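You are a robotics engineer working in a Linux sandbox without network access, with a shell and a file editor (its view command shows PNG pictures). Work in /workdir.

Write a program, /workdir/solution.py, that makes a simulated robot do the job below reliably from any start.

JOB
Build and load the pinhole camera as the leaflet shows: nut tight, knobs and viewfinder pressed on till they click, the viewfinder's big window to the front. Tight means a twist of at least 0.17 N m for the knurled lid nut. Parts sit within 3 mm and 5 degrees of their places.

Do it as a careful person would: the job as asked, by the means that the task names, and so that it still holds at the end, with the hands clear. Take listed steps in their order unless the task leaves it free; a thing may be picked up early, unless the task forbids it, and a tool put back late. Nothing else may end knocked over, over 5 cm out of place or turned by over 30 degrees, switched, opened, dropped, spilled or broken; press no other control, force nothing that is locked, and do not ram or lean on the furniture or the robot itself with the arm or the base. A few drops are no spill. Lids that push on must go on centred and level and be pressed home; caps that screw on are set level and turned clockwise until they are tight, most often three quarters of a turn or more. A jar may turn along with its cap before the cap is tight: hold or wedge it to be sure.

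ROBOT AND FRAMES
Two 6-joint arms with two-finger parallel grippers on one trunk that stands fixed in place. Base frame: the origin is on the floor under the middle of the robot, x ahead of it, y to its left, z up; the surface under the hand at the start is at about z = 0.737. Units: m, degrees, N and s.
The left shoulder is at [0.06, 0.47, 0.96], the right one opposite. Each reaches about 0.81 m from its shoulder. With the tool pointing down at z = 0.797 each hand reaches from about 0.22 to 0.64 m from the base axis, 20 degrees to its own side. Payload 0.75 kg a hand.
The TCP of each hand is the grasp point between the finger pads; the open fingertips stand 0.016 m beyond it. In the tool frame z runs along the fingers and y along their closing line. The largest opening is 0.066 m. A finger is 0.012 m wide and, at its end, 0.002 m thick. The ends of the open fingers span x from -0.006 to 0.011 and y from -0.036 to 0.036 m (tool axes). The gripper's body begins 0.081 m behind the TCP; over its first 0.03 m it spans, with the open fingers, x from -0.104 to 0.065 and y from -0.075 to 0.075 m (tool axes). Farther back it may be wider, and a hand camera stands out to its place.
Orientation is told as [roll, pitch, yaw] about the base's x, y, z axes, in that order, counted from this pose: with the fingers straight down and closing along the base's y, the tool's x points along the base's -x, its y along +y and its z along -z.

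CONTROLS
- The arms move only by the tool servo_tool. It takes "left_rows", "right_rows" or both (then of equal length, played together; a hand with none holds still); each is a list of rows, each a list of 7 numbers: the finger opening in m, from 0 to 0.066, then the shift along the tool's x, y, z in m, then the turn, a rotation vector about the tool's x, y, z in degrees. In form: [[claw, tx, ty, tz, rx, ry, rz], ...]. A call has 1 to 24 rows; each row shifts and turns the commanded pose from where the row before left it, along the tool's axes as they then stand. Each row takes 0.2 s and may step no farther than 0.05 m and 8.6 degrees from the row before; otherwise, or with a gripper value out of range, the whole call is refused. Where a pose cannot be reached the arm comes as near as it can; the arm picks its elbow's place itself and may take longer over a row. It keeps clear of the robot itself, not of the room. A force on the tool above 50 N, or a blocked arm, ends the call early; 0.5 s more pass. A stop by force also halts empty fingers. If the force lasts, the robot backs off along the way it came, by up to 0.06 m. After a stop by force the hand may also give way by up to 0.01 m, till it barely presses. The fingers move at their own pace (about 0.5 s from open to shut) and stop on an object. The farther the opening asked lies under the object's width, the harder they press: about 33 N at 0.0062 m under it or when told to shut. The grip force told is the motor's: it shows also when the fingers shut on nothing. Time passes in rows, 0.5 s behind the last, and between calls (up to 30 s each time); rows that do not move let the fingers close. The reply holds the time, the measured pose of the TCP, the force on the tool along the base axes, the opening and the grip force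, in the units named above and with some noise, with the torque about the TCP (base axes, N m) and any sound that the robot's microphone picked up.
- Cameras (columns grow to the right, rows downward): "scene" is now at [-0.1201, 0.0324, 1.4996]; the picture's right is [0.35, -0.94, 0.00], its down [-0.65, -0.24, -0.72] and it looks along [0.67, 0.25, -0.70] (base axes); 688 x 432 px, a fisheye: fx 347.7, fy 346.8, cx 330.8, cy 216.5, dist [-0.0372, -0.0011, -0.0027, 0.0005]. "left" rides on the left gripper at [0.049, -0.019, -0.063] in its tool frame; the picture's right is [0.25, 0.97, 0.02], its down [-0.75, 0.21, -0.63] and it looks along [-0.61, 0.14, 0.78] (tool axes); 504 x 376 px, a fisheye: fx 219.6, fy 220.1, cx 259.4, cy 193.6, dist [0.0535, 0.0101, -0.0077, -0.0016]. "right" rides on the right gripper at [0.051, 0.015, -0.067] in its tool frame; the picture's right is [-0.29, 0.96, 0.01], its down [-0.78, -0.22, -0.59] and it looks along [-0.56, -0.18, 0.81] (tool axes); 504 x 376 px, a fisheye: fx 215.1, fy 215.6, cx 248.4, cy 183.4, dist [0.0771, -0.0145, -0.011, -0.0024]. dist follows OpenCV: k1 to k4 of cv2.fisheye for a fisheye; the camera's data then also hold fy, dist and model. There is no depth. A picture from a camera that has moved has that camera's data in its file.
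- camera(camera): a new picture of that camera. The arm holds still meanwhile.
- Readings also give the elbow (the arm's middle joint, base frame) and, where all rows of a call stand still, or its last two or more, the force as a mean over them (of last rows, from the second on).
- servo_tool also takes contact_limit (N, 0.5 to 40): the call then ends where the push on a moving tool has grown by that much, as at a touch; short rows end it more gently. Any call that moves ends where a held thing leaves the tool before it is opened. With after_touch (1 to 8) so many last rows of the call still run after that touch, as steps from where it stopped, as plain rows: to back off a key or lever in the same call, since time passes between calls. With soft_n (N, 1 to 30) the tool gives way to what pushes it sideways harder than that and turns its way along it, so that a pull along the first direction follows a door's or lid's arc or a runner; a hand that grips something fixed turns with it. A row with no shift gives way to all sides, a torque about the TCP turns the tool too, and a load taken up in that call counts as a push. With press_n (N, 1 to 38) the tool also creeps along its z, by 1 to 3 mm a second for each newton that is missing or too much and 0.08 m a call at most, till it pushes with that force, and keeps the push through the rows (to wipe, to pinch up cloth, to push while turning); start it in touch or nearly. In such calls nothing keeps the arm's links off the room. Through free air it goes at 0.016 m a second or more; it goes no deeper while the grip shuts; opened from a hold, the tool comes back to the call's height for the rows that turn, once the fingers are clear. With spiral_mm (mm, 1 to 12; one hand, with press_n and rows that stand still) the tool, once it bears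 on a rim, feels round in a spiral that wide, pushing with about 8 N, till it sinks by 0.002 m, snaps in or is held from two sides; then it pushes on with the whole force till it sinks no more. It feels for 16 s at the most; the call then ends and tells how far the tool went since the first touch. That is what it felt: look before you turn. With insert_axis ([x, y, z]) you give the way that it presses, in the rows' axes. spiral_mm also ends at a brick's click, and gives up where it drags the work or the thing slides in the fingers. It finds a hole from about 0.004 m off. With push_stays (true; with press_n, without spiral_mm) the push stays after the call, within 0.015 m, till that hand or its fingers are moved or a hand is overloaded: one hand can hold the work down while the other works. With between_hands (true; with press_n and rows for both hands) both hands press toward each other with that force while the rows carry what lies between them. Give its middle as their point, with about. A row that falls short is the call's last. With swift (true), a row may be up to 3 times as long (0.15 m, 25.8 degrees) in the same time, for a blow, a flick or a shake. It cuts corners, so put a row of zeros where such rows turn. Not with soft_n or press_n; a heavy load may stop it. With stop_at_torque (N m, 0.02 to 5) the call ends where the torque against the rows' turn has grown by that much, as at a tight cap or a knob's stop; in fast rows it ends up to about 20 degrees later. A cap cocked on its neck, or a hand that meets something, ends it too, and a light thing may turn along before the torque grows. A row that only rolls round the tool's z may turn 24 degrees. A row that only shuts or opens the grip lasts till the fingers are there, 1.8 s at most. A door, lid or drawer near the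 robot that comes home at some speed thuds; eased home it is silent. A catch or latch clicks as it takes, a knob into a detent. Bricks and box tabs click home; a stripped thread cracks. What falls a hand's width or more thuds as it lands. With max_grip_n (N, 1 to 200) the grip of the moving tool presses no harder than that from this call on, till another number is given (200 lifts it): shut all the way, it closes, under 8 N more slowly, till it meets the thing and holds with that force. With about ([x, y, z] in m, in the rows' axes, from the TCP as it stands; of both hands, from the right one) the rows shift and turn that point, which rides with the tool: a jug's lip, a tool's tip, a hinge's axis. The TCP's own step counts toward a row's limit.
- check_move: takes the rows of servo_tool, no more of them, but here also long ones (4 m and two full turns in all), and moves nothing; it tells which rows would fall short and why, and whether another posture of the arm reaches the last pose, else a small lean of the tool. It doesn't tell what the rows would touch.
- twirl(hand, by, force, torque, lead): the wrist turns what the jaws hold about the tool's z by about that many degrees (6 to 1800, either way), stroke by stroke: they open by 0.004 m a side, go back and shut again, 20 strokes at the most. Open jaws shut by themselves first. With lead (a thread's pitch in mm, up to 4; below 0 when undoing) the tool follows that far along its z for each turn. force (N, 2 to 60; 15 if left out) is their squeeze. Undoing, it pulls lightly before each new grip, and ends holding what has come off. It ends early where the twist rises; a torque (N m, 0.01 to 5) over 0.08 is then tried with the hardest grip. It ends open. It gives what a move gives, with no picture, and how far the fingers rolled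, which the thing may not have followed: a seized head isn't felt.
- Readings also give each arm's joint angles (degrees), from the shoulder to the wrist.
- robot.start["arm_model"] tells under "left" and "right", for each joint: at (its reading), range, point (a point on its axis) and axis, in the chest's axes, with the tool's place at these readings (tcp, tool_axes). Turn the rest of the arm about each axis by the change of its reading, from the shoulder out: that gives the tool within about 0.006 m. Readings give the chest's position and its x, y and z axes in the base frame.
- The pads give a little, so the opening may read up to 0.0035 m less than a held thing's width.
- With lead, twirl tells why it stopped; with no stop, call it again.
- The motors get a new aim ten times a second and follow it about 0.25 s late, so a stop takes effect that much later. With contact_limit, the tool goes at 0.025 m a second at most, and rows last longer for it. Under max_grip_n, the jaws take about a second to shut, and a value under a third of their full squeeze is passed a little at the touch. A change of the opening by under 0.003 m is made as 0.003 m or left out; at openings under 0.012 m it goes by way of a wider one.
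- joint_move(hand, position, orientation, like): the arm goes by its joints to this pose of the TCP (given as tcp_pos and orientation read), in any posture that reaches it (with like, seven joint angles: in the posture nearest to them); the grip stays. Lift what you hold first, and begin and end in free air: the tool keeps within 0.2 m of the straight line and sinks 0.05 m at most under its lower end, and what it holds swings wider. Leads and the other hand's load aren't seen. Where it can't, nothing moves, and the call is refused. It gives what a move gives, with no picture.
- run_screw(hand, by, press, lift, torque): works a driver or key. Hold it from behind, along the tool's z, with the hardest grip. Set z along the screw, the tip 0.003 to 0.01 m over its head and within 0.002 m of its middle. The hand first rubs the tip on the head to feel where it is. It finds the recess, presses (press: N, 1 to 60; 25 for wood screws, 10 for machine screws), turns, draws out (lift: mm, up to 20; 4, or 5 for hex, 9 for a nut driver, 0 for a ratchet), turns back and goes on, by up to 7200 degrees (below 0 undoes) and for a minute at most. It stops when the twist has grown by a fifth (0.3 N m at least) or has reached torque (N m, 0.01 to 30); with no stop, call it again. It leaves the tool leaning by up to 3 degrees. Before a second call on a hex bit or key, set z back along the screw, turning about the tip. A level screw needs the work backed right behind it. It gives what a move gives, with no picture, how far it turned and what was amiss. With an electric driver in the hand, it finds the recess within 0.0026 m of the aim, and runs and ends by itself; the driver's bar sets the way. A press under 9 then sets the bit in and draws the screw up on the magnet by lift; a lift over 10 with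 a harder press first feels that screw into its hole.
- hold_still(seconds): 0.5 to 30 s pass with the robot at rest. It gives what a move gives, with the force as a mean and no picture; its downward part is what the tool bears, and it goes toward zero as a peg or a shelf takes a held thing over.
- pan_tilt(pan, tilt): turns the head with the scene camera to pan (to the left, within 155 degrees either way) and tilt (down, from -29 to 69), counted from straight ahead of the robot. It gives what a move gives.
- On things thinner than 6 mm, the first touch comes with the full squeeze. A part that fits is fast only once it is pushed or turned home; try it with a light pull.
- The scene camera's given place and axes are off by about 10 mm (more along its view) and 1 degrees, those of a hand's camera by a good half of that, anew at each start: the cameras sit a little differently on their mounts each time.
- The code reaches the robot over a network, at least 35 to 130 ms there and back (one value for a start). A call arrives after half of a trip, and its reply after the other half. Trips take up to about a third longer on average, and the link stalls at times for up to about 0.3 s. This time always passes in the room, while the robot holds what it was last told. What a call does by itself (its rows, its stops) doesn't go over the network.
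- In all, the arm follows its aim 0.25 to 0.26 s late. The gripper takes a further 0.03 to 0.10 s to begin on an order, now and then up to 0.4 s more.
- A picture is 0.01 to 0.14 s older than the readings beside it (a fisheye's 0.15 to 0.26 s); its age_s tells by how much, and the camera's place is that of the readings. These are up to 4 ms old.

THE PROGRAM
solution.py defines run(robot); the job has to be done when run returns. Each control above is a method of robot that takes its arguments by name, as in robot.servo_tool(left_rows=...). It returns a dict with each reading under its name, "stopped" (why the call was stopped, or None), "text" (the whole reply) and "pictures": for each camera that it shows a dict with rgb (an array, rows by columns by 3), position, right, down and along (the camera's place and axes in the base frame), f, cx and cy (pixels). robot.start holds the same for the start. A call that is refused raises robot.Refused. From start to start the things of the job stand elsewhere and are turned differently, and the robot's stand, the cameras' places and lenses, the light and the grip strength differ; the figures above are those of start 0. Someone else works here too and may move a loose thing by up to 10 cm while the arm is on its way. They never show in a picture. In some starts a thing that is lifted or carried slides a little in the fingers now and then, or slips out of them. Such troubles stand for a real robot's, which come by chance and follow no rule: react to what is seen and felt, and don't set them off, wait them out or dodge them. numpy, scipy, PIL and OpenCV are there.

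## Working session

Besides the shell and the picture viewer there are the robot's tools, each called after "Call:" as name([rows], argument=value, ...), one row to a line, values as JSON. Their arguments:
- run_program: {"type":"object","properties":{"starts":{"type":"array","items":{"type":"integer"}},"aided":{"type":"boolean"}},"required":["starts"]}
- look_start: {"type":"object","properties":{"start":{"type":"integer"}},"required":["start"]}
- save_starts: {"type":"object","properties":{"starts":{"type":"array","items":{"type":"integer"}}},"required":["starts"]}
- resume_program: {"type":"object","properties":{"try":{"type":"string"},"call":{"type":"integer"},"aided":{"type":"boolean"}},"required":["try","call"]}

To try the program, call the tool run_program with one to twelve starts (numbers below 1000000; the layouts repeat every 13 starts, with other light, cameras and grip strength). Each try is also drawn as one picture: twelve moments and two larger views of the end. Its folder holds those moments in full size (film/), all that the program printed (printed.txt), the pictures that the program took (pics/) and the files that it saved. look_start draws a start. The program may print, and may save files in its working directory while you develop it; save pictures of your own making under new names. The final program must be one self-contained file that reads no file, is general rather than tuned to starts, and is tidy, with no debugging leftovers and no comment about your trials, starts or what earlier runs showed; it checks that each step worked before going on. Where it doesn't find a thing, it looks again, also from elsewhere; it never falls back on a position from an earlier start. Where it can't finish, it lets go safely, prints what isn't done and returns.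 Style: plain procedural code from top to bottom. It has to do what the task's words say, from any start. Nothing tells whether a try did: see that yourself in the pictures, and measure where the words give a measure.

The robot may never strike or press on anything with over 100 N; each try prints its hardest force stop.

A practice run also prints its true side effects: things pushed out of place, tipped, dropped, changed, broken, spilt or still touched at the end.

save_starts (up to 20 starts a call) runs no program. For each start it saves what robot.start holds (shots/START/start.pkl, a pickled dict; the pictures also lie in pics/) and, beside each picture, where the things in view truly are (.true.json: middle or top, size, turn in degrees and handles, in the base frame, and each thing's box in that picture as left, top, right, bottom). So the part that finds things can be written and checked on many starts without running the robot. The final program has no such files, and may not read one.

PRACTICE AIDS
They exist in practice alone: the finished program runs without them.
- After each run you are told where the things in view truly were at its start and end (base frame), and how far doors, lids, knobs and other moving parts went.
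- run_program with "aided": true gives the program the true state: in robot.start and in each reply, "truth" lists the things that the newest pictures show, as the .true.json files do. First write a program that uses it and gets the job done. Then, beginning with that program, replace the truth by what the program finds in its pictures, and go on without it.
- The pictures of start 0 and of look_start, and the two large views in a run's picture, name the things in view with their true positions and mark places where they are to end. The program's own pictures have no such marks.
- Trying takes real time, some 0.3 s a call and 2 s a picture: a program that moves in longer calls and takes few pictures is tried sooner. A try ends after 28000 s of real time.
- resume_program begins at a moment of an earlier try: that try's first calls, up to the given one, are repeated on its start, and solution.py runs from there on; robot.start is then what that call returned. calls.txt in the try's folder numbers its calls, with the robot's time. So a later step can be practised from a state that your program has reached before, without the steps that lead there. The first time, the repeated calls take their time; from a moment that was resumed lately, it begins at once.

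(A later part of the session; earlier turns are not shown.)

View /tmp/a.png

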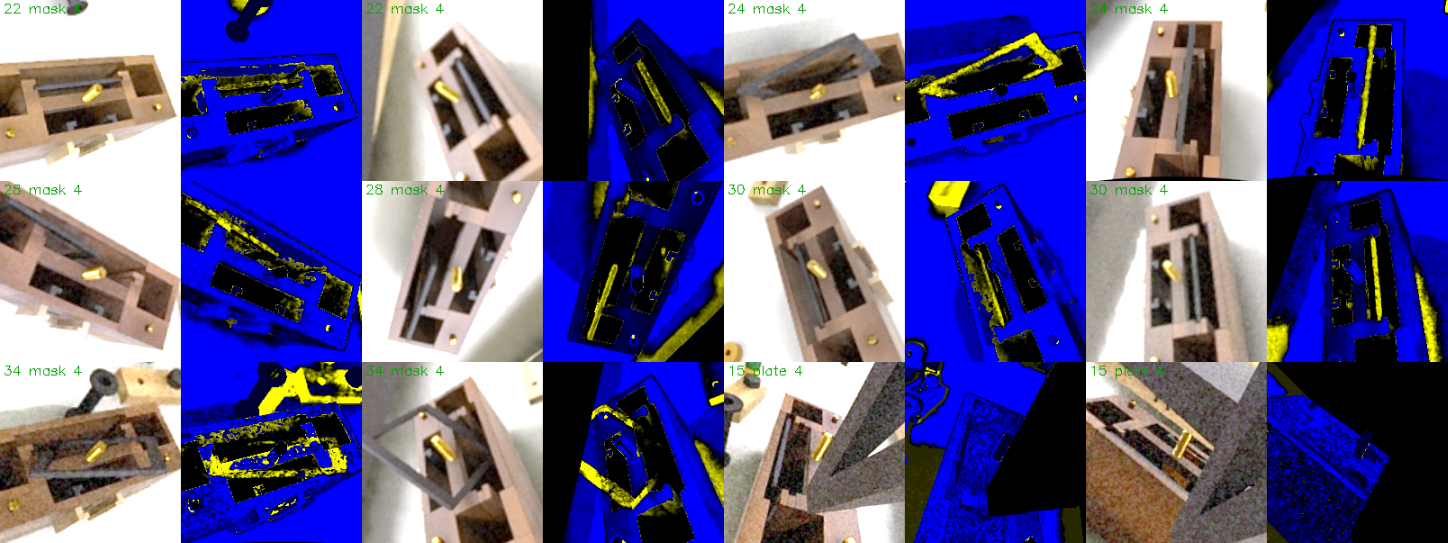

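```bash
cd /workdir && wc -l src/*.py && diff -rq src /tmp/src_039; ls runs 2>/dev/null | tail -5; ls
```

```text
    79 src/a_geom.py
    97 src/b_shapes.py
   163 src/c_vision.py
   246 src/d_arm.py
   188 src/e_look.py
   247 src/f_space.py
   254 src/g_find.py
   327 src/gg_survey.py
   164 src/h_grasp.py
   338 src/i_handle.py
    68 src/ii_over.py
   231 src/j_seat.py
   213 src/k_fasten.py
   188 src/m_main.py
  2803 total
Files src/b_shapes.py and /tmp/src_039/b_shapes.py differ
Files src/f_space.py and /tmp/src_039/f_space.py differ
Files src/g_find.py and /tmp/src_039/g_find.py differ
Files src/gg_survey.py and /tmp/src_039/gg_survey.py differ
Files src/i_handle.py and /tmp/src_039/i_handle.py differ
Files src/j_seat.py and /tmp/src_039/j_seat.py differ
044_start4
044_start5
044_start7
044_start8
044_start9
build.py
dev
lay.py
n
pics
runs
s
shots
solution.py
src
start0
```

```bash
cd /workdir && cat src/gg_survey.py src/m_main.py
```

```text
# ---------------------------------------------------------------- searching the table

FIRST_LOOKS = ((0, 60, 0.26), (60, 60, 0.22), (30, 40, 0.23), (-60, 45, 0.22), (120, 65, 0.2), (-120, 65, 0.2))   # side, slope, distance
CLOSE_LOOKS = ((0, 70, 0.19), (100, 70, 0.16), (-100, 70, 0.16), (-10, 30, 0.2), (70, 30, 0.17))
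TOP_LOOKS = ((-15, 62), (65, 48))
SWEEP = ((0.48, 0.34), (0.7, 0.38), (0.66, 0.12), (0.46, 0.08))
SPOT_HEIGHT = 8 * MM            # of a spot to look at, over the surface that a thing may lie on


def missing(job):
    held = [job[hand]["holds"] for hand in HANDS]
    return [name for name in RESTS if name not in (*job["places"], *job["fitted"], *held)]


def unexplained(job, views):
    """Spots where all views show something that is not known yet, as (point, size) pairs, the likeliest first."""
    grid = np.mgrid[0.24:0.86:0.003, -0.58:0.58:0.003]
    points = np.dstack([*grid, np.full(grid[0].shape, job["table"] + SPOT_HEIGHT)])
    looks, finds = 0, 0
    for view in views:
        pixels = project(view, points)
        known = np.isfinite(cast_all(view, surroundings(job, None), pixels.reshape(-1, 2))[0]).reshape(grid[0].shape)
        in_sight = ndimage.binary_erosion((sample(view["free"], pixels) > 0.99) & ~known, iterations=3, border_value=1)
        in_sight &= unit(view["pose"][:3, 3] - points)[..., 2] > 0.55
        thing, sharp = (sample(layer, pixels) > 0.5 for layer in standing_out(view))
        coloured = np.abs(tones(sample(view["image"], pixels))[..., 1:]).sum(2) > 0.2
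        outlined = ndimage.binary_closing(sharp & in_sight, iterations=4)
        looks, finds = looks + in_sight, finds + (ndimage.binary_dilation(outlined | thing & coloured) & in_sight)
    blobs, count = ndimage.label(ndimage.binary_opening(finds > 0.72 * looks))
    spots = []
    for blob in (blobs == number for number in range(1, count + 1)):
        if blob.sum() >= 14:
            weight = blob.sum() * min(1, looks[blob].mean() / 3) * (1 if blob[:-1, 1:-1].sum() == blob.sum() else 0.005)
            middle = points[blob][ndimage.gaussian_filter(blob * 1.0, 8, mode="constant")[blob].argmax()]
            spots.append((weight, middle, 0.003 * np.sqrt(blob.sum())))
    return [spot[1:] for spot in sorted(spots, key=lambda spot: -spot[0])]


def body_from_afar(job, view):
    """The likeliest pose of the body anywhere on the table, by its colours and its outline. None if nothing is like it."""
    fits = [(0.0, None)]
    for spot in np.mgrid[0.36:0.7:0.15, -0.375:0.4:0.15].reshape(2, -1).T:
        for area, pose in colour_matches(job, view, "body", UPRIGHT, spot, 0.08)[:3]:
            if area > 0.002 and in_work_area(apply(pose, job["shapes"]["body"]["edge_points"])).all():
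                found = fit_edges([view], job["shapes"]["body"], pose, freedom(pose, (10, 10, 10), (1, 1, 8)), reaches=(5, 3, 2))
                fits.append((area * found["share"] ** 2, pose))
    note("body from afar", sorted(round(fit[0] * 1e4) for fit in fits)[::-1])
    return max(fits, key=lambda fit: fit[0])[1]


def spot_body(job, pan):
    """Place the leaflet and the body roughly, from the head's camera. Gives whether something like the body shows."""
    take_reading(job, job["robot"].pan_tilt(pan=pan, tilt=45))
    job.update(places={}, sightings=[], overview=snap(job, "scene"))
    find_leaflet(job, [job["overview"]])
    body = body_from_afar(job, job["overview"])
    if body is not None:
        job["places"]["body"] = body
    return body is not None


def seek_body(job, view):
    """The best fit of the body to a view whose camera may still be some way off its believed place."""
    body, shape = job["places"]["body"], job["shapes"]["body"]
    starts = [body] + [pose for _, pose in colour_matches(job, view, "body", UPRIGHT, body[:3, 3], 0.11)[:3]]
    best = {"share": 0.0}
    for attempt in range(24):
        start = shift(job["dice"].normal(size=3) * 8 * MM * (attempt >= 4)) @ starts[attempt % 4]
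        for pose in (start, spun(start, np.pi)):
            found = fit_edges([view], shape, pose, np.diag([0.02] * 3 + [0.1] * 3), reaches=(24, 16, 10, 5, 3, 2)[2 * (attempt == 0):])
            best = max(best, found, key=lambda fit: fit["share"] * (fit.get("count", 0) > 120))
        if best["share"] > 0.72:
            break
    return best


def study_body(job, looks):
    """Look at the body from several sides with each hand, and calibrate by that. Gives whether all sightings agree."""
    job["stand"] += 1
    views, misfit = [], np.inf
    for hand in nearest_first(job["places"]["body"][:3, 3]):
        make_way(job, hand)
        for side, slope, distance in looks:
            point = apply(job["places"]["body"], 0.055 * Z)
            view = look_at(job, hand, point, distance, slope * DEG, heading(point - SHOULDER[hand]) + side * DEG, ("body",), 0.03)
            found = seek_body(job, view) if view else {"share": 0}
            if found["share"] > 0.55:
                note_body(job, view, found)
                misfit = calibrate(job)
                views = [{**v, "pose": tool_pose(job, v["camera"], v["q"]) @ job[v["camera"]]["mount"]} for v in views + [view]]
                if missing(job):
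                    find_leaflet(job, [job["overview"], *views])
            note("  body", hand, found["share"], misfit, job["scale"], job["table"] / MM, job["places"]["body"][:2, 3] / MM, heading(job["places"]["body"][:, 0]) / DEG)
    if misfit < 2.5 and all(sum(view["camera"] == hand for view in views) >= 3 for hand in HANDS):
        return True
    job["sightings"] = [sighting for sighting in job["sightings"] if sighting["stand"] != job["stand"]]
    return False


def look_near(job, point, distance, slope, axis=None, ignore=()):
    """Look at a point with the nearer hand, or else the other; if an axis (a heading) is given, along it from either end."""
    for hand in nearest_first(point):
        outward = heading(point - SHOULDER[hand])
        make_way(job, hand)
        view = look_at(job, hand, point, distance, slope, None if axis is None else outward + wrap(2 * (axis - outward)) / 2, ignore, 0.012)
        if view:
            return view
    return None


def see_into(job, holder):
    """Find which of the missing parts stand in a holder."""
    names = [name for name in NESTS[holder][0] if name in missing(job)]
    pose = job["places"][holder]
    side = job["dice"].choice((-30, 30)) * DEG
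    view = names and look_near(job, apply(pose, 0.03 * Z), 0.19, 58 * DEG, heading(pose[:, 1]) + side, (holder, *NESTS[holder][0]))
    if view and update_holder(job, [view], holder):
        fill_nests(job, view, holder, names)
    elif view:
        forget(job, holder)


def fill_nests(job, view, holder, names):
    """Match parts to the free nests of a holder, by how their outlines and colours fit a view."""
    nests = [job["places"][holder] @ shift(np.array(nest) * job["scale"] * MM) for nest in NESTS[holder][1]]
    nests = [nest for nest in nests if clearance(job, np.append(apply(nest, 0.012 * Z), 0)[None], (holder,)) > 0.012]
    scores, poses = np.zeros((len(names), len(nests))), {}
    for row, column in np.ndindex(scores.shape):
        for way in range(1 + (names[row] == "shutter")):
            pose = nests[column] @ turn(Z * np.pi * way)
            found = fit_resting(job, [view], names[row], pose, 1.0)
            score = found["share"] + found["area"] / (1500 * MM ** 2)
            if score > max(0.55, scores[row, column]):
                scores[row, column], poses[row, column] = score, pose
    note("  nests", holder, names, scores.ravel() * 100)
    for row, column in zip(*linear_sum_assignment(scores, maximize=True)):
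        if scores[row, column]:
            job["places"][names[row]] = poses[row, column]


def tones_at(job, view, points, placed):
    """The tones with which some points show in a view. None if the hand or one of some (shape, pose) pairs hides any."""
    pixels = project(view, points)
    fingers = ndimage.map_coordinates(view["fingers"], pixels.T[::-1], order=0, cval=np.inf)
    nearest = np.minimum(cast_all(view, placed, pixels)[0], fingers)
    if sample(view["free"], pixels).min() < 0.5 or np.any(nearest < np.linalg.norm(points - view["pose"][:3, 3], axis=1) - 9 * MM):
        return None
    return tones(sample(cv2.GaussianBlur(view["image"], (0, 0), 0.8), pixels))


def peg_evidence(job, view, name, pose):
    """From -1 to 1: how surely a view shows the peg of the lid or the body where a pose has it; 0 if it would be hidden."""
    peg = apply(pose, np.array(PEGS[name]) * job["scale"] * MM)
    sight = unit(peg - view["pose"][:3, 3])
    across = unit(np.cross(sight, view["pose"][:3, 1]))
    patch = peg + np.mgrid[-4.5:4.6:0.75, -4.5:4.6:0.75].reshape(2, -1).T @ [across, np.cross(sight, across)] * MM
    tone = tones_at(job, view, patch, [(job["shapes"][name], pose), *surroundings(job, name)])
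    return 0.0 if tone is None else np.clip((tone[:, 2].std() - 0.06) / 0.03, -1, 1)


def facing_evidence(job, view, name, pose):
    """From -1 to 1: how well the face that a view shows of the shutter or the viewfinder agrees with a pose.

    The shutter has a light boss on its front; the viewfinder has a dark eyehole on its back, and an even window on its front."""
    eye = apply(inv(pose), view["pose"][:3, 3])
    x, z = (np.mgrid[-8:8.1:0.5, 40:60:0.5] if name == "shutter" else np.mgrid[-5.5:5.6:0.5, 10.5:17.6:0.5]).reshape(2, -1)
    face = np.column_stack([x, 0 * x + np.sign(eye[1]) * (2 if name == "shutter" else 13), z]) * job["scale"] * MM
    tone = tones_at(job, view, apply(pose, face), surroundings(job, name))
    if tone is None:
        return 0.0
    squareness = min(1, 2 * abs(unit(eye - face.mean(0))[1])) ** 2
    if name == "shutter":
        return squareness * (eye[1] < 0) * np.clip((np.median(tone[:, 1]) - np.percentile(tone[:, 1], 3) - 0.22) / 0.12, -1, 1)
    return squareness * np.sign(eye[1]) / 2 * np.clip((np.percentile(tone[:, 0], 65) - np.percentile(tone[:, 0], 3) - 0.38) / 0.2, -1, 1)


def ways_round(job, name, pose):
    """The poses in which the shutter or the viewfinder would have about the same outline as in one pose, which comes first."""
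    return [turned_over(job, name, pose, axis) for axis in (0 * X, Z, X, Y)[:4 if name == "shutter" and not holder_of(job, name) else 2]]


def check_way_round(job, name):
    """Look at the front or back of a part whose outline is the same both ways, and turn its known pose round if need be."""
    pose = job["places"][name]
    evidence = np.array([20 * part_skin(job, name, way)[:, 2].min() for way in ways_round(job, name, pose)])
    for side, slope in job["dice"].uniform(-4, 4, (4, 2)) + ((10, 35), (-20, 45), (25, 25), (-5, 50)):
        view = look_near(job, apply(pose, job["shapes"][name]["high"] * 0.7 * Z), 0.15, slope * DEG, heading(pose[:, 1]) + side * DEG, (name,))
        found = view and refit(job, [view], name, pose, freedom(pose, (4, 4, 0.5), (0.1, 0.1, 1)))
        if found and found["share"] < SEEN and np.ptp(evidence) < 0.2:
            return forget(job, name)
        if found and found["share"] > SEEN:
            evidence += [facing_evidence(job, view, name, way) for way in ways_round(job, name, found["pose"])]
        note("  way round", name, evidence - evidence.min())
        if np.sum(evidence > evidence.max() - 1.3) == 1:
            break
    job["places"][name] = ways_round(job, name, pose)[evidence.argmax()]
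    if np.ptp(evidence) > 0.8 or len(evidence) > 2:         # a shutter that lies on its boss is checked again in the hand
        job["either_way"].remove(name)


def holder_of(job, name):
    """The holder that a part stands in, or None."""
    pose = job["places"].get(name)
    for holder, (names, _) in NESTS.items():
        if name in names and pose is not None and holder in job["places"] and abs(pose[2, 2]) > 0.8:
            if distance_to(job["shapes"][holder], job["places"][holder], pose[None, :3, 3])[0] < 0:
                return holder
    return None


def forget(job, name):
    """Take a thing that is no longer where it was as missing, along with the holder it stood in and all else in that."""
    holder = name if name in NESTS else holder_of(job, name)
    note("  forget", name, holder)
    job["forgotten"].append(name)
    for other in [name, holder] + [other for other in job["places"] if holder and holder_of(job, other) == holder]:
        if other in job["places"]:
            job["last_seen"][other] = job["places"].pop(other)[:3, 3]


def right_way_up(job, views, name, pose):
    """Of a thing's pose and the one upside down with about the same outline: the one that its peg shows, or the handier one."""
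    if name in PEGS:
        ways = [(0.3, pose), (0.0, turned_over(job, name, pose, Y))]
        note("  peg", [[round(float(peg_evidence(job, view, name, way[1])), 1) for view in views] for way in ways])
        return max(ways, key=lambda way: way[0] + 0.2 * way[1][2, 2] + sum(peg_evidence(job, view, name, way[1]) for view in views))[1]
    return turned_over(job, name, pose, X * (name in ("mask", "plate", "nut", *REELS) and pose[2, 2] < 0))


def identify(job, spot, size, axis):
    """Look closely at a spot and place the missing thing that lies there. Gives its name or None, and the views taken.

    Unless it is surely seen standing there, a look from another side is added: it may have fallen and lean on something."""
    names, spread, level = missing(job), 0.02 + 0.3 * size, {**job, "table": spot[2] - SPOT_HEIGHT}
    view = look_near(job, spot, 0.17 + 0.5 * size, 60 * DEG, axis)
    views, found = [view], view and recognise(level, [view], names, spot, spread)
    doubtful = [name for name in SEATS if name in SLIDES or job["forgotten"].count(name) > 1]
    plain = found and found["name"] not in (doubtful if found["share"] > SURE else SEATS)
    if view and not plain and len(names) <= 3:
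        views.append(look_near(job, spot, 0.17 + 0.3 * size, 50 * DEG, heading(spot - view["pose"][:3, 3]) + np.pi / 2))
        if views[1]:
            resting = found, recognise(level, views[::-1], names, spot, spread)
            parts = [name for name in names if name in SEATS and not (found and name == found["name"] == "finder")]
            found = recognise_fallen(job, views, parts, spot, spread, resting)
    note(" spot", spot / MM, size / MM, len(views), found and (found["name"], round(found["share"], 2), round(found["area"] * 1e6), round(float(found["pose"][2, 2]), 1)))
    views = [view for view in views if view]
    if found:
        job["places"][found["name"]] = right_way_up(job, views, found["name"], found["pose"])
    return found and found["name"], views


def tops(job):
    """The spots on the flat things that a part may have fallen on, as (point, size) pairs."""
    heights = {"slide holder": 16, "knob holder": 18, "lid": LID}
    return [(np.append(job["places"][name][:2, 3], job["table"] + height * job["scale"] * MM + SPOT_HEIGHT),
             2 * job["shapes"][name]["high"][:2].max()) for name, height in heights.items() if name in job["places"]]


def recognise_on_body(job, views, spot):
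    """Which missing part lies on the body or sticks in it in some views, and at what pose. None if none does."""
    names, level = [name for name in missing(job) if name in SEATS], {**job, "table": spot[2] - SPOT_HEIGHT}
    resting = [recognise(level, order, names, spot, 0.07) for order in (views, views[::-1])]
    found = recognise_fallen(job, views, names, spot, 0.07, resting, on_body=True)
    note(" on body", len(views), found and (found["name"], round(found["share"], 2), round(found["area"] * 1e6), round(float(found["pose"][2, 2]), 1)))
    return found if found and is_on_body(job, found["name"], found["pose"]) else None


def is_on_body(job, name, pose):
    """Whether a part at a pose lies on the body or sticks in it."""
    skin = part_skin(job, name, pose)[:, :3]
    return name in SEATS and skin[:, 2].min() > job["table"] + 3 * MM and sunk_in_body(job, skin)[0].max() > -0.02


def search_body(job):
    """Look over the body from four sides, and place a missing part that has fallen on it."""
    spot = apply(job["places"]["body"], ((TOP + LID * ("lid" in job["fitted"])) * job["scale"] * MM + SPOT_HEIGHT) * Z)
    views, job["unknown_height"] = [], 1.8 * UNKNOWN_HEIGHT
    for hand in HANDS:
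        make_way(job, hand)
        for side, slope in TOP_LOOKS + job["dice"].uniform(-8, 8, (2, 2)):
            bearing = heading(spot - SHOULDER[hand]) + SIDE[hand] * side * DEG
            views.append(look_at(job, hand, spot, 0.2, slope * DEG, bearing, ("body",), 0.01, wide=True))
    views = [view for view in views if view]
    views = [{**view, "pose": job["places"]["body"] @ inv(body) @ view["pose"]} if body is not None else view
             for view in views for body in [body_in(job, view)]]
    found = len(views) > 1 and recognise_on_body(job, views, spot)
    if found:
        job["places"][found["name"]] = right_way_up(job, views, found["name"], found["pose"])


def remoteness(job, spot):
    """From 0 to 1.5: how far a spot lies from where the missing things were last."""
    return min(float(np.clip(length((spot - job["last_seen"].get(name, spot))[:2]) / 0.2 - 0.6, 0, 1.5)) for name in missing(job))


def survey(job):
    """Sweep the table with both hands' cameras, then take a close look at whatever is not known yet."""
    sought, views, tried = missing(job), [], []
    print("Searching for the " + (", the ".join(sought) if len(sought) < len(SEATS) else "parts") + ".")
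    for hand in HANDS:
        rise(job, hand, max(0.0, job["table"] + 0.12 - tool_pose(job, hand)[2, 3]))
    job["unknown_height"] = UNKNOWN_HEIGHT
    for hand in sorted(HANDS, key=lambda hand: -np.abs(job[hand]["q"] - PARKED).max()):
        make_way(job, hand)
        for x, y in SWEEP + job["dice"].uniform(-0.02, 0.02, (len(SWEEP), 2)):
            views.append(look_at(job, hand, np.array([x, -SIDE[hand] * y, job["table"]]), 0.33, 62 * DEG, SIDE[hand] * 10 * DEG, ("body",), 0.03))
    views = [view for view in views if view]
    find_leaflet(job, [job["overview"], *views])
    for holder in set(NESTS) & set(job["places"]):
        see_into(job, holder)
    while missing(job) and len(tried) < 2 * len(sought) + 7:
        spots = unexplained(job, views)[:len(sought) + 4] + tops(job) * (len(sought) <= 3)
        spots = [(sum(length(spot - other) < 0.02 for other in tried), spot, size) for spot, size in spots]
        visits, spot, size = min(spots, key=lambda option: option[0] + remoteness(job, option[1]), default=(3, None, 0))
        if visits > 2:
            break
        name, close_views = identify(job, spot, size, job["dice"].uniform(0, np.pi) if visits else None)
        if name in NESTS:
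            see_into(job, name)
        views += close_views
        tried += [] if name in job["places"] else [spot]
    if 0 < len(set(missing(job)) & set(SEATS)) <= 3 and "body" in job["places"]:
        search_body(job)
    job["unknown_height"] = 0.0
    job["either_way"] |= {"shutter", "finder"} & set(sought)
    job["not_found"] = len(missing(job))
    note("survey", missing(job), against_truth(job))
# ---------------------------------------------------------------- the job

def choose_work_spot(job):
    """Where to build the camera: between the arms, and off the holders, which have to stay where they are."""
    holders = np.vstack([np.zeros((1, 4))] + [part_skin(job, name, job["places"][name]) for name in NESTS if name in job["places"]])
    for x, y in sorted(np.mgrid[0:0.13:0.02, -0.1:0.11:0.02].reshape(2, -1).T, key=length):
        job["work_spot"] = shift(0.33 + x, y, job["table"]) @ turn(Z * -75 * DEG)
        if not at_work_spot(job, holders):
            break


def body_is_at(job, pose):
    off = gap(job["places"]["body"], pose)
    return length(off[:2]) < 0.02 and length(off[3:]) < 8 * DEG


def body_goals(job):
    """Where to take the body, best first: to the work spot, near it, or if it has fallen over, with its stud toward an arm."""
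    body, spot = job["places"]["body"], job["work_spot"]
    goals = [shift(ahead * X) @ spun(spot, yaw * DEG) for ahead in (0, 0.06, 0.12) for yaw in (0, 45, -45, 180, 135, -135, 90, -90)]
    for hand in () if is_upright(job, "body") else HANDS:
        lying = spun(body, heading(SHOULDER[hand] - spot[:3, 3]) - heading(body[:, 2]))
        goals.append(shift((spot[:3, 3] - apply(lying, job["shapes"]["body"]["middle"])) * (1, 1, 0)) @ lying)
    return [goal for goal in goals if not body_is_at(job, goal) and not crowded(job, "body", goal)]


def bring_body(job):
    """Clear the work spot and stand the body on it, turning it in stages if need be. Gives whether it is there."""
    empty = [hand for hand in HANDS if not job[hand]["holds"]]
    for attempt in range(16):
        for hand in empty:
            free_hand(job, hand)
        if "body" in missing(job) or attempt and len(missing(job)) > job["not_found"]:
            survey(job)
        if "body" not in job["places"]:
            continue
        choose_work_spot(job)
        in_the_way = [name for name, pose in job["places"].items() if name in SEATS and at_work_spot(job, part_skin(job, name, pose))]
        plans = [(name, plan) for name in in_the_way for plan in [plan_grasp(job, name)] if plan]
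        note("bring body", in_the_way, gap(job["places"]["body"], job["work_spot"]) / UNITS)
        if plans:
            move_part(job, *plans[0], plans[0][1]["hand"])
        elif body_is_at(job, job["work_spot"]):
            return True
        else:
            move_body(job, body_goals(job))
    return False


def has_body(job):
    """Whether the body is where it is believed to be, or can be found and brought back."""
    return "body" in job["places"] or bring_body(job)


def get_ready(job):
    """Calibrate on the body, find all parts and bring the body between the arms."""
    for hand in HANDS:
        park(job, hand)
    if not any(spot_body(job, pan) and study_body(job, FIRST_LOOKS) for pan in (0, 12, -12)):
        return False
    survey(job)
    return any(bring_body(job) and study_body(job, CLOSE_LOOKS) for _ in range(3)) and bring_body(job)


def is_upright(job, name):
    up = job["places"][name][2, 2]
    return (abs(up) if name == "nut" else up) > 0.9


def suits(job, hand, name):
    """Whether a part's seat lies about as near to one arm as to the other, or nearer."""
    seat = apply(job["places"]["body"], np.array(SEATS[name][0]) * job["scale"] * MM)
    return length(seat - SHOULDER[hand]) < length(seat - SHOULDER[OTHER[hand]]) + 0.03


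def make_room(job, name):
    """Take the nearest loose thing away from a part that lies too cramped to be reached. The body only steps aside for a while."""
    skin = part_skin(job, name, job["places"][name])[:, :3]
    gaps = {other: distance_to(job["shapes"][other], pose, skin).min() + 0.03 * (other == "body")
            for other, pose in job["places"].items() if other in ("body", *SEATS) and other != name and not holder_of(job, other)}
    for other in sorted(gaps, key=gaps.get):
        plan = gaps[other] < 0.1 and plan_grasp(job, other)
        note("make room", name, other, gaps[other] / MM, bool(plan))
        if plan and other == "body":
            steps = sorted(np.mgrid[0:0.13:0.04, -0.32:0.33:0.04].reshape(2, -1).T, key=length)
            goals = [shift(x, y, 0) @ spun(job["work_spot"], yaw * DEG) for x, y in steps for yaw in (0, 40, -40)]
            goals = [goal for goal in goals if distance_to(job["shapes"]["body"], goal, skin).min() > 0.08 and not crowded(job, "body", goal)]
            move_body(job, [goal for goal in goals if in_work_area(part_skin(job, "body", goal)).all()][:12])
            return bring_body(job)
        if plan:
            return move_part(job, other, plan, plan["hand"])
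    return False


def bring_nearer(job, name):
    """Stand a part where it is easier to take or to see, or rake it that way."""
    plan = not holder_of(job, name) and plan_grasp(job, name)
    if plan:
        fitter = plan["hand"] if is_upright(job, name) else OTHER[plan["hand"]]
        return move_part(job, name, plan, plan["hand"] if suits(job, fitter, name) else OTHER[plan["hand"]])
    inside = holder_of(job, name) or distance_to(job["shapes"]["body"], job["places"]["body"], job["places"][name][None, :3, 3])[0] < 0
    if not inside and not rake(job, name):
        make_room(job, name)
    return forget(job, name)


def fetch(job, name):
    """Take the next step toward holding a part in a grip that suits its seat."""
    if name in job["either_way"]:
        check_way_round(job, name)
        return name in job["either_way"] and name in job["places"] and bring_nearer(job, name)
    plan = plan_grasp(job, name, lambda hand, grasp: seating_cost(job, hand, name, grasp))
    if not plan and (holder_of(job, name) or not is_upright(job, name)):
        takes = {hand: top_grasps(job, OTHER[hand], name) for hand in HANDS}
        plan = plan_grasp(job, name, lambda hand, grasp: 0 if plan_meeting(job, hand, name, grasp, takes[hand])[0] < np.inf else np.inf)
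    note("fetch", name, plan and (plan["hand"], round(float(plan["cost"]), 2), round(lean_of(job["places"][name] @ plan["pose"]) / DEG)))
    return pick(job, name, plan) if plan else bring_nearer(job, name)


def assign_knobs(job):
    """The knobs are alike: give one that must be passed across, to turn it over, the seat on the taking hand's side."""
    if all(name in job["places"] for name in KNOBS):
        lying = [name for name in KNOBS if not is_upright(job, name)]
        if len(lying) == 1 and suits(job, nearest_first(job["places"][lying[0]][:3, 3])[0], lying[0]):
            job["places"].update(zip(KNOBS, [job["places"][name] for name in KNOBS[::-1]]))


def seat_part(job, hand):
    """Bring the held part home, or to the other hand if this grip doesn't suit. Gives whether it is home."""
    name = job[hand]["holds"]
    _, seat, drop = best_seating(job, hand, name, grasp_of(job, hand), 5 * DEG)
    note("seat", name, hand, seat is not None, drop)
    if seat is None:
        if not hand_over(job, hand):
            free_hand(job, hand)
        return False
    if not enter(job, hand, seat):
        return False
    park(job, OTHER[hand])
    if name in DROPPED_IN:
        return drop_in(job, hand, seat, drop)
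    return press_on(job, hand, seat) if name in PRESSED_ON else lay_on(job, hand, seat)


def fit_part(job, name):
    """Find a part, take it and fit it, going back a step where one fails. Gives whether it is fitted."""
    assign_knobs(job)
    for _ in range(24):
        if not has_body(job):
            break
        for hand in HANDS:
            if job[hand]["holds"] and not still_holds(job, hand):
                free_hand(job, hand)
        holding = [hand for hand in HANDS if job[hand]["holds"] == name]
        if not holding and name not in job["places"]:
            survey(job)
        elif not holding:
            fetch(job, name)
        elif seat_part(job, holding[0]):
            job["fitted"].append(name)
            set_scale(job, job["scale"])
            update_place(job, [snap(job, holding[0])], "body")
            note("FITTED", name, rel_truth(job, name))
            return True
    return False


def run(robot):
    job = new_job(robot)
    to_do = [f"fit the {name}" for name in SEATS]
    to_do.insert(to_do.index("fit the nut") + 1, "tighten the nut")
    try:
        for name in SEATS if get_ready(job) else ():
            if not fit_part(job, name):
                break
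            to_do.remove(f"fit the {name}")
            if name == "nut":
                if not any(has_body(job) and tighten_nut(job, attempt) for attempt in range(4)):
                    break
                to_do.remove("tighten the nut")
    except robot.Refused as refusal:
        print("The robot refused a move:", refusal)
    for hand in HANDS:
        free_hand(job, hand)
        lay_down(job, hand)
    for hand in HANDS * 2:
        park(job, hand)
    print("Not done: " + ", ".join(to_do) + "." if to_do else "The camera is built and loaded.")
```

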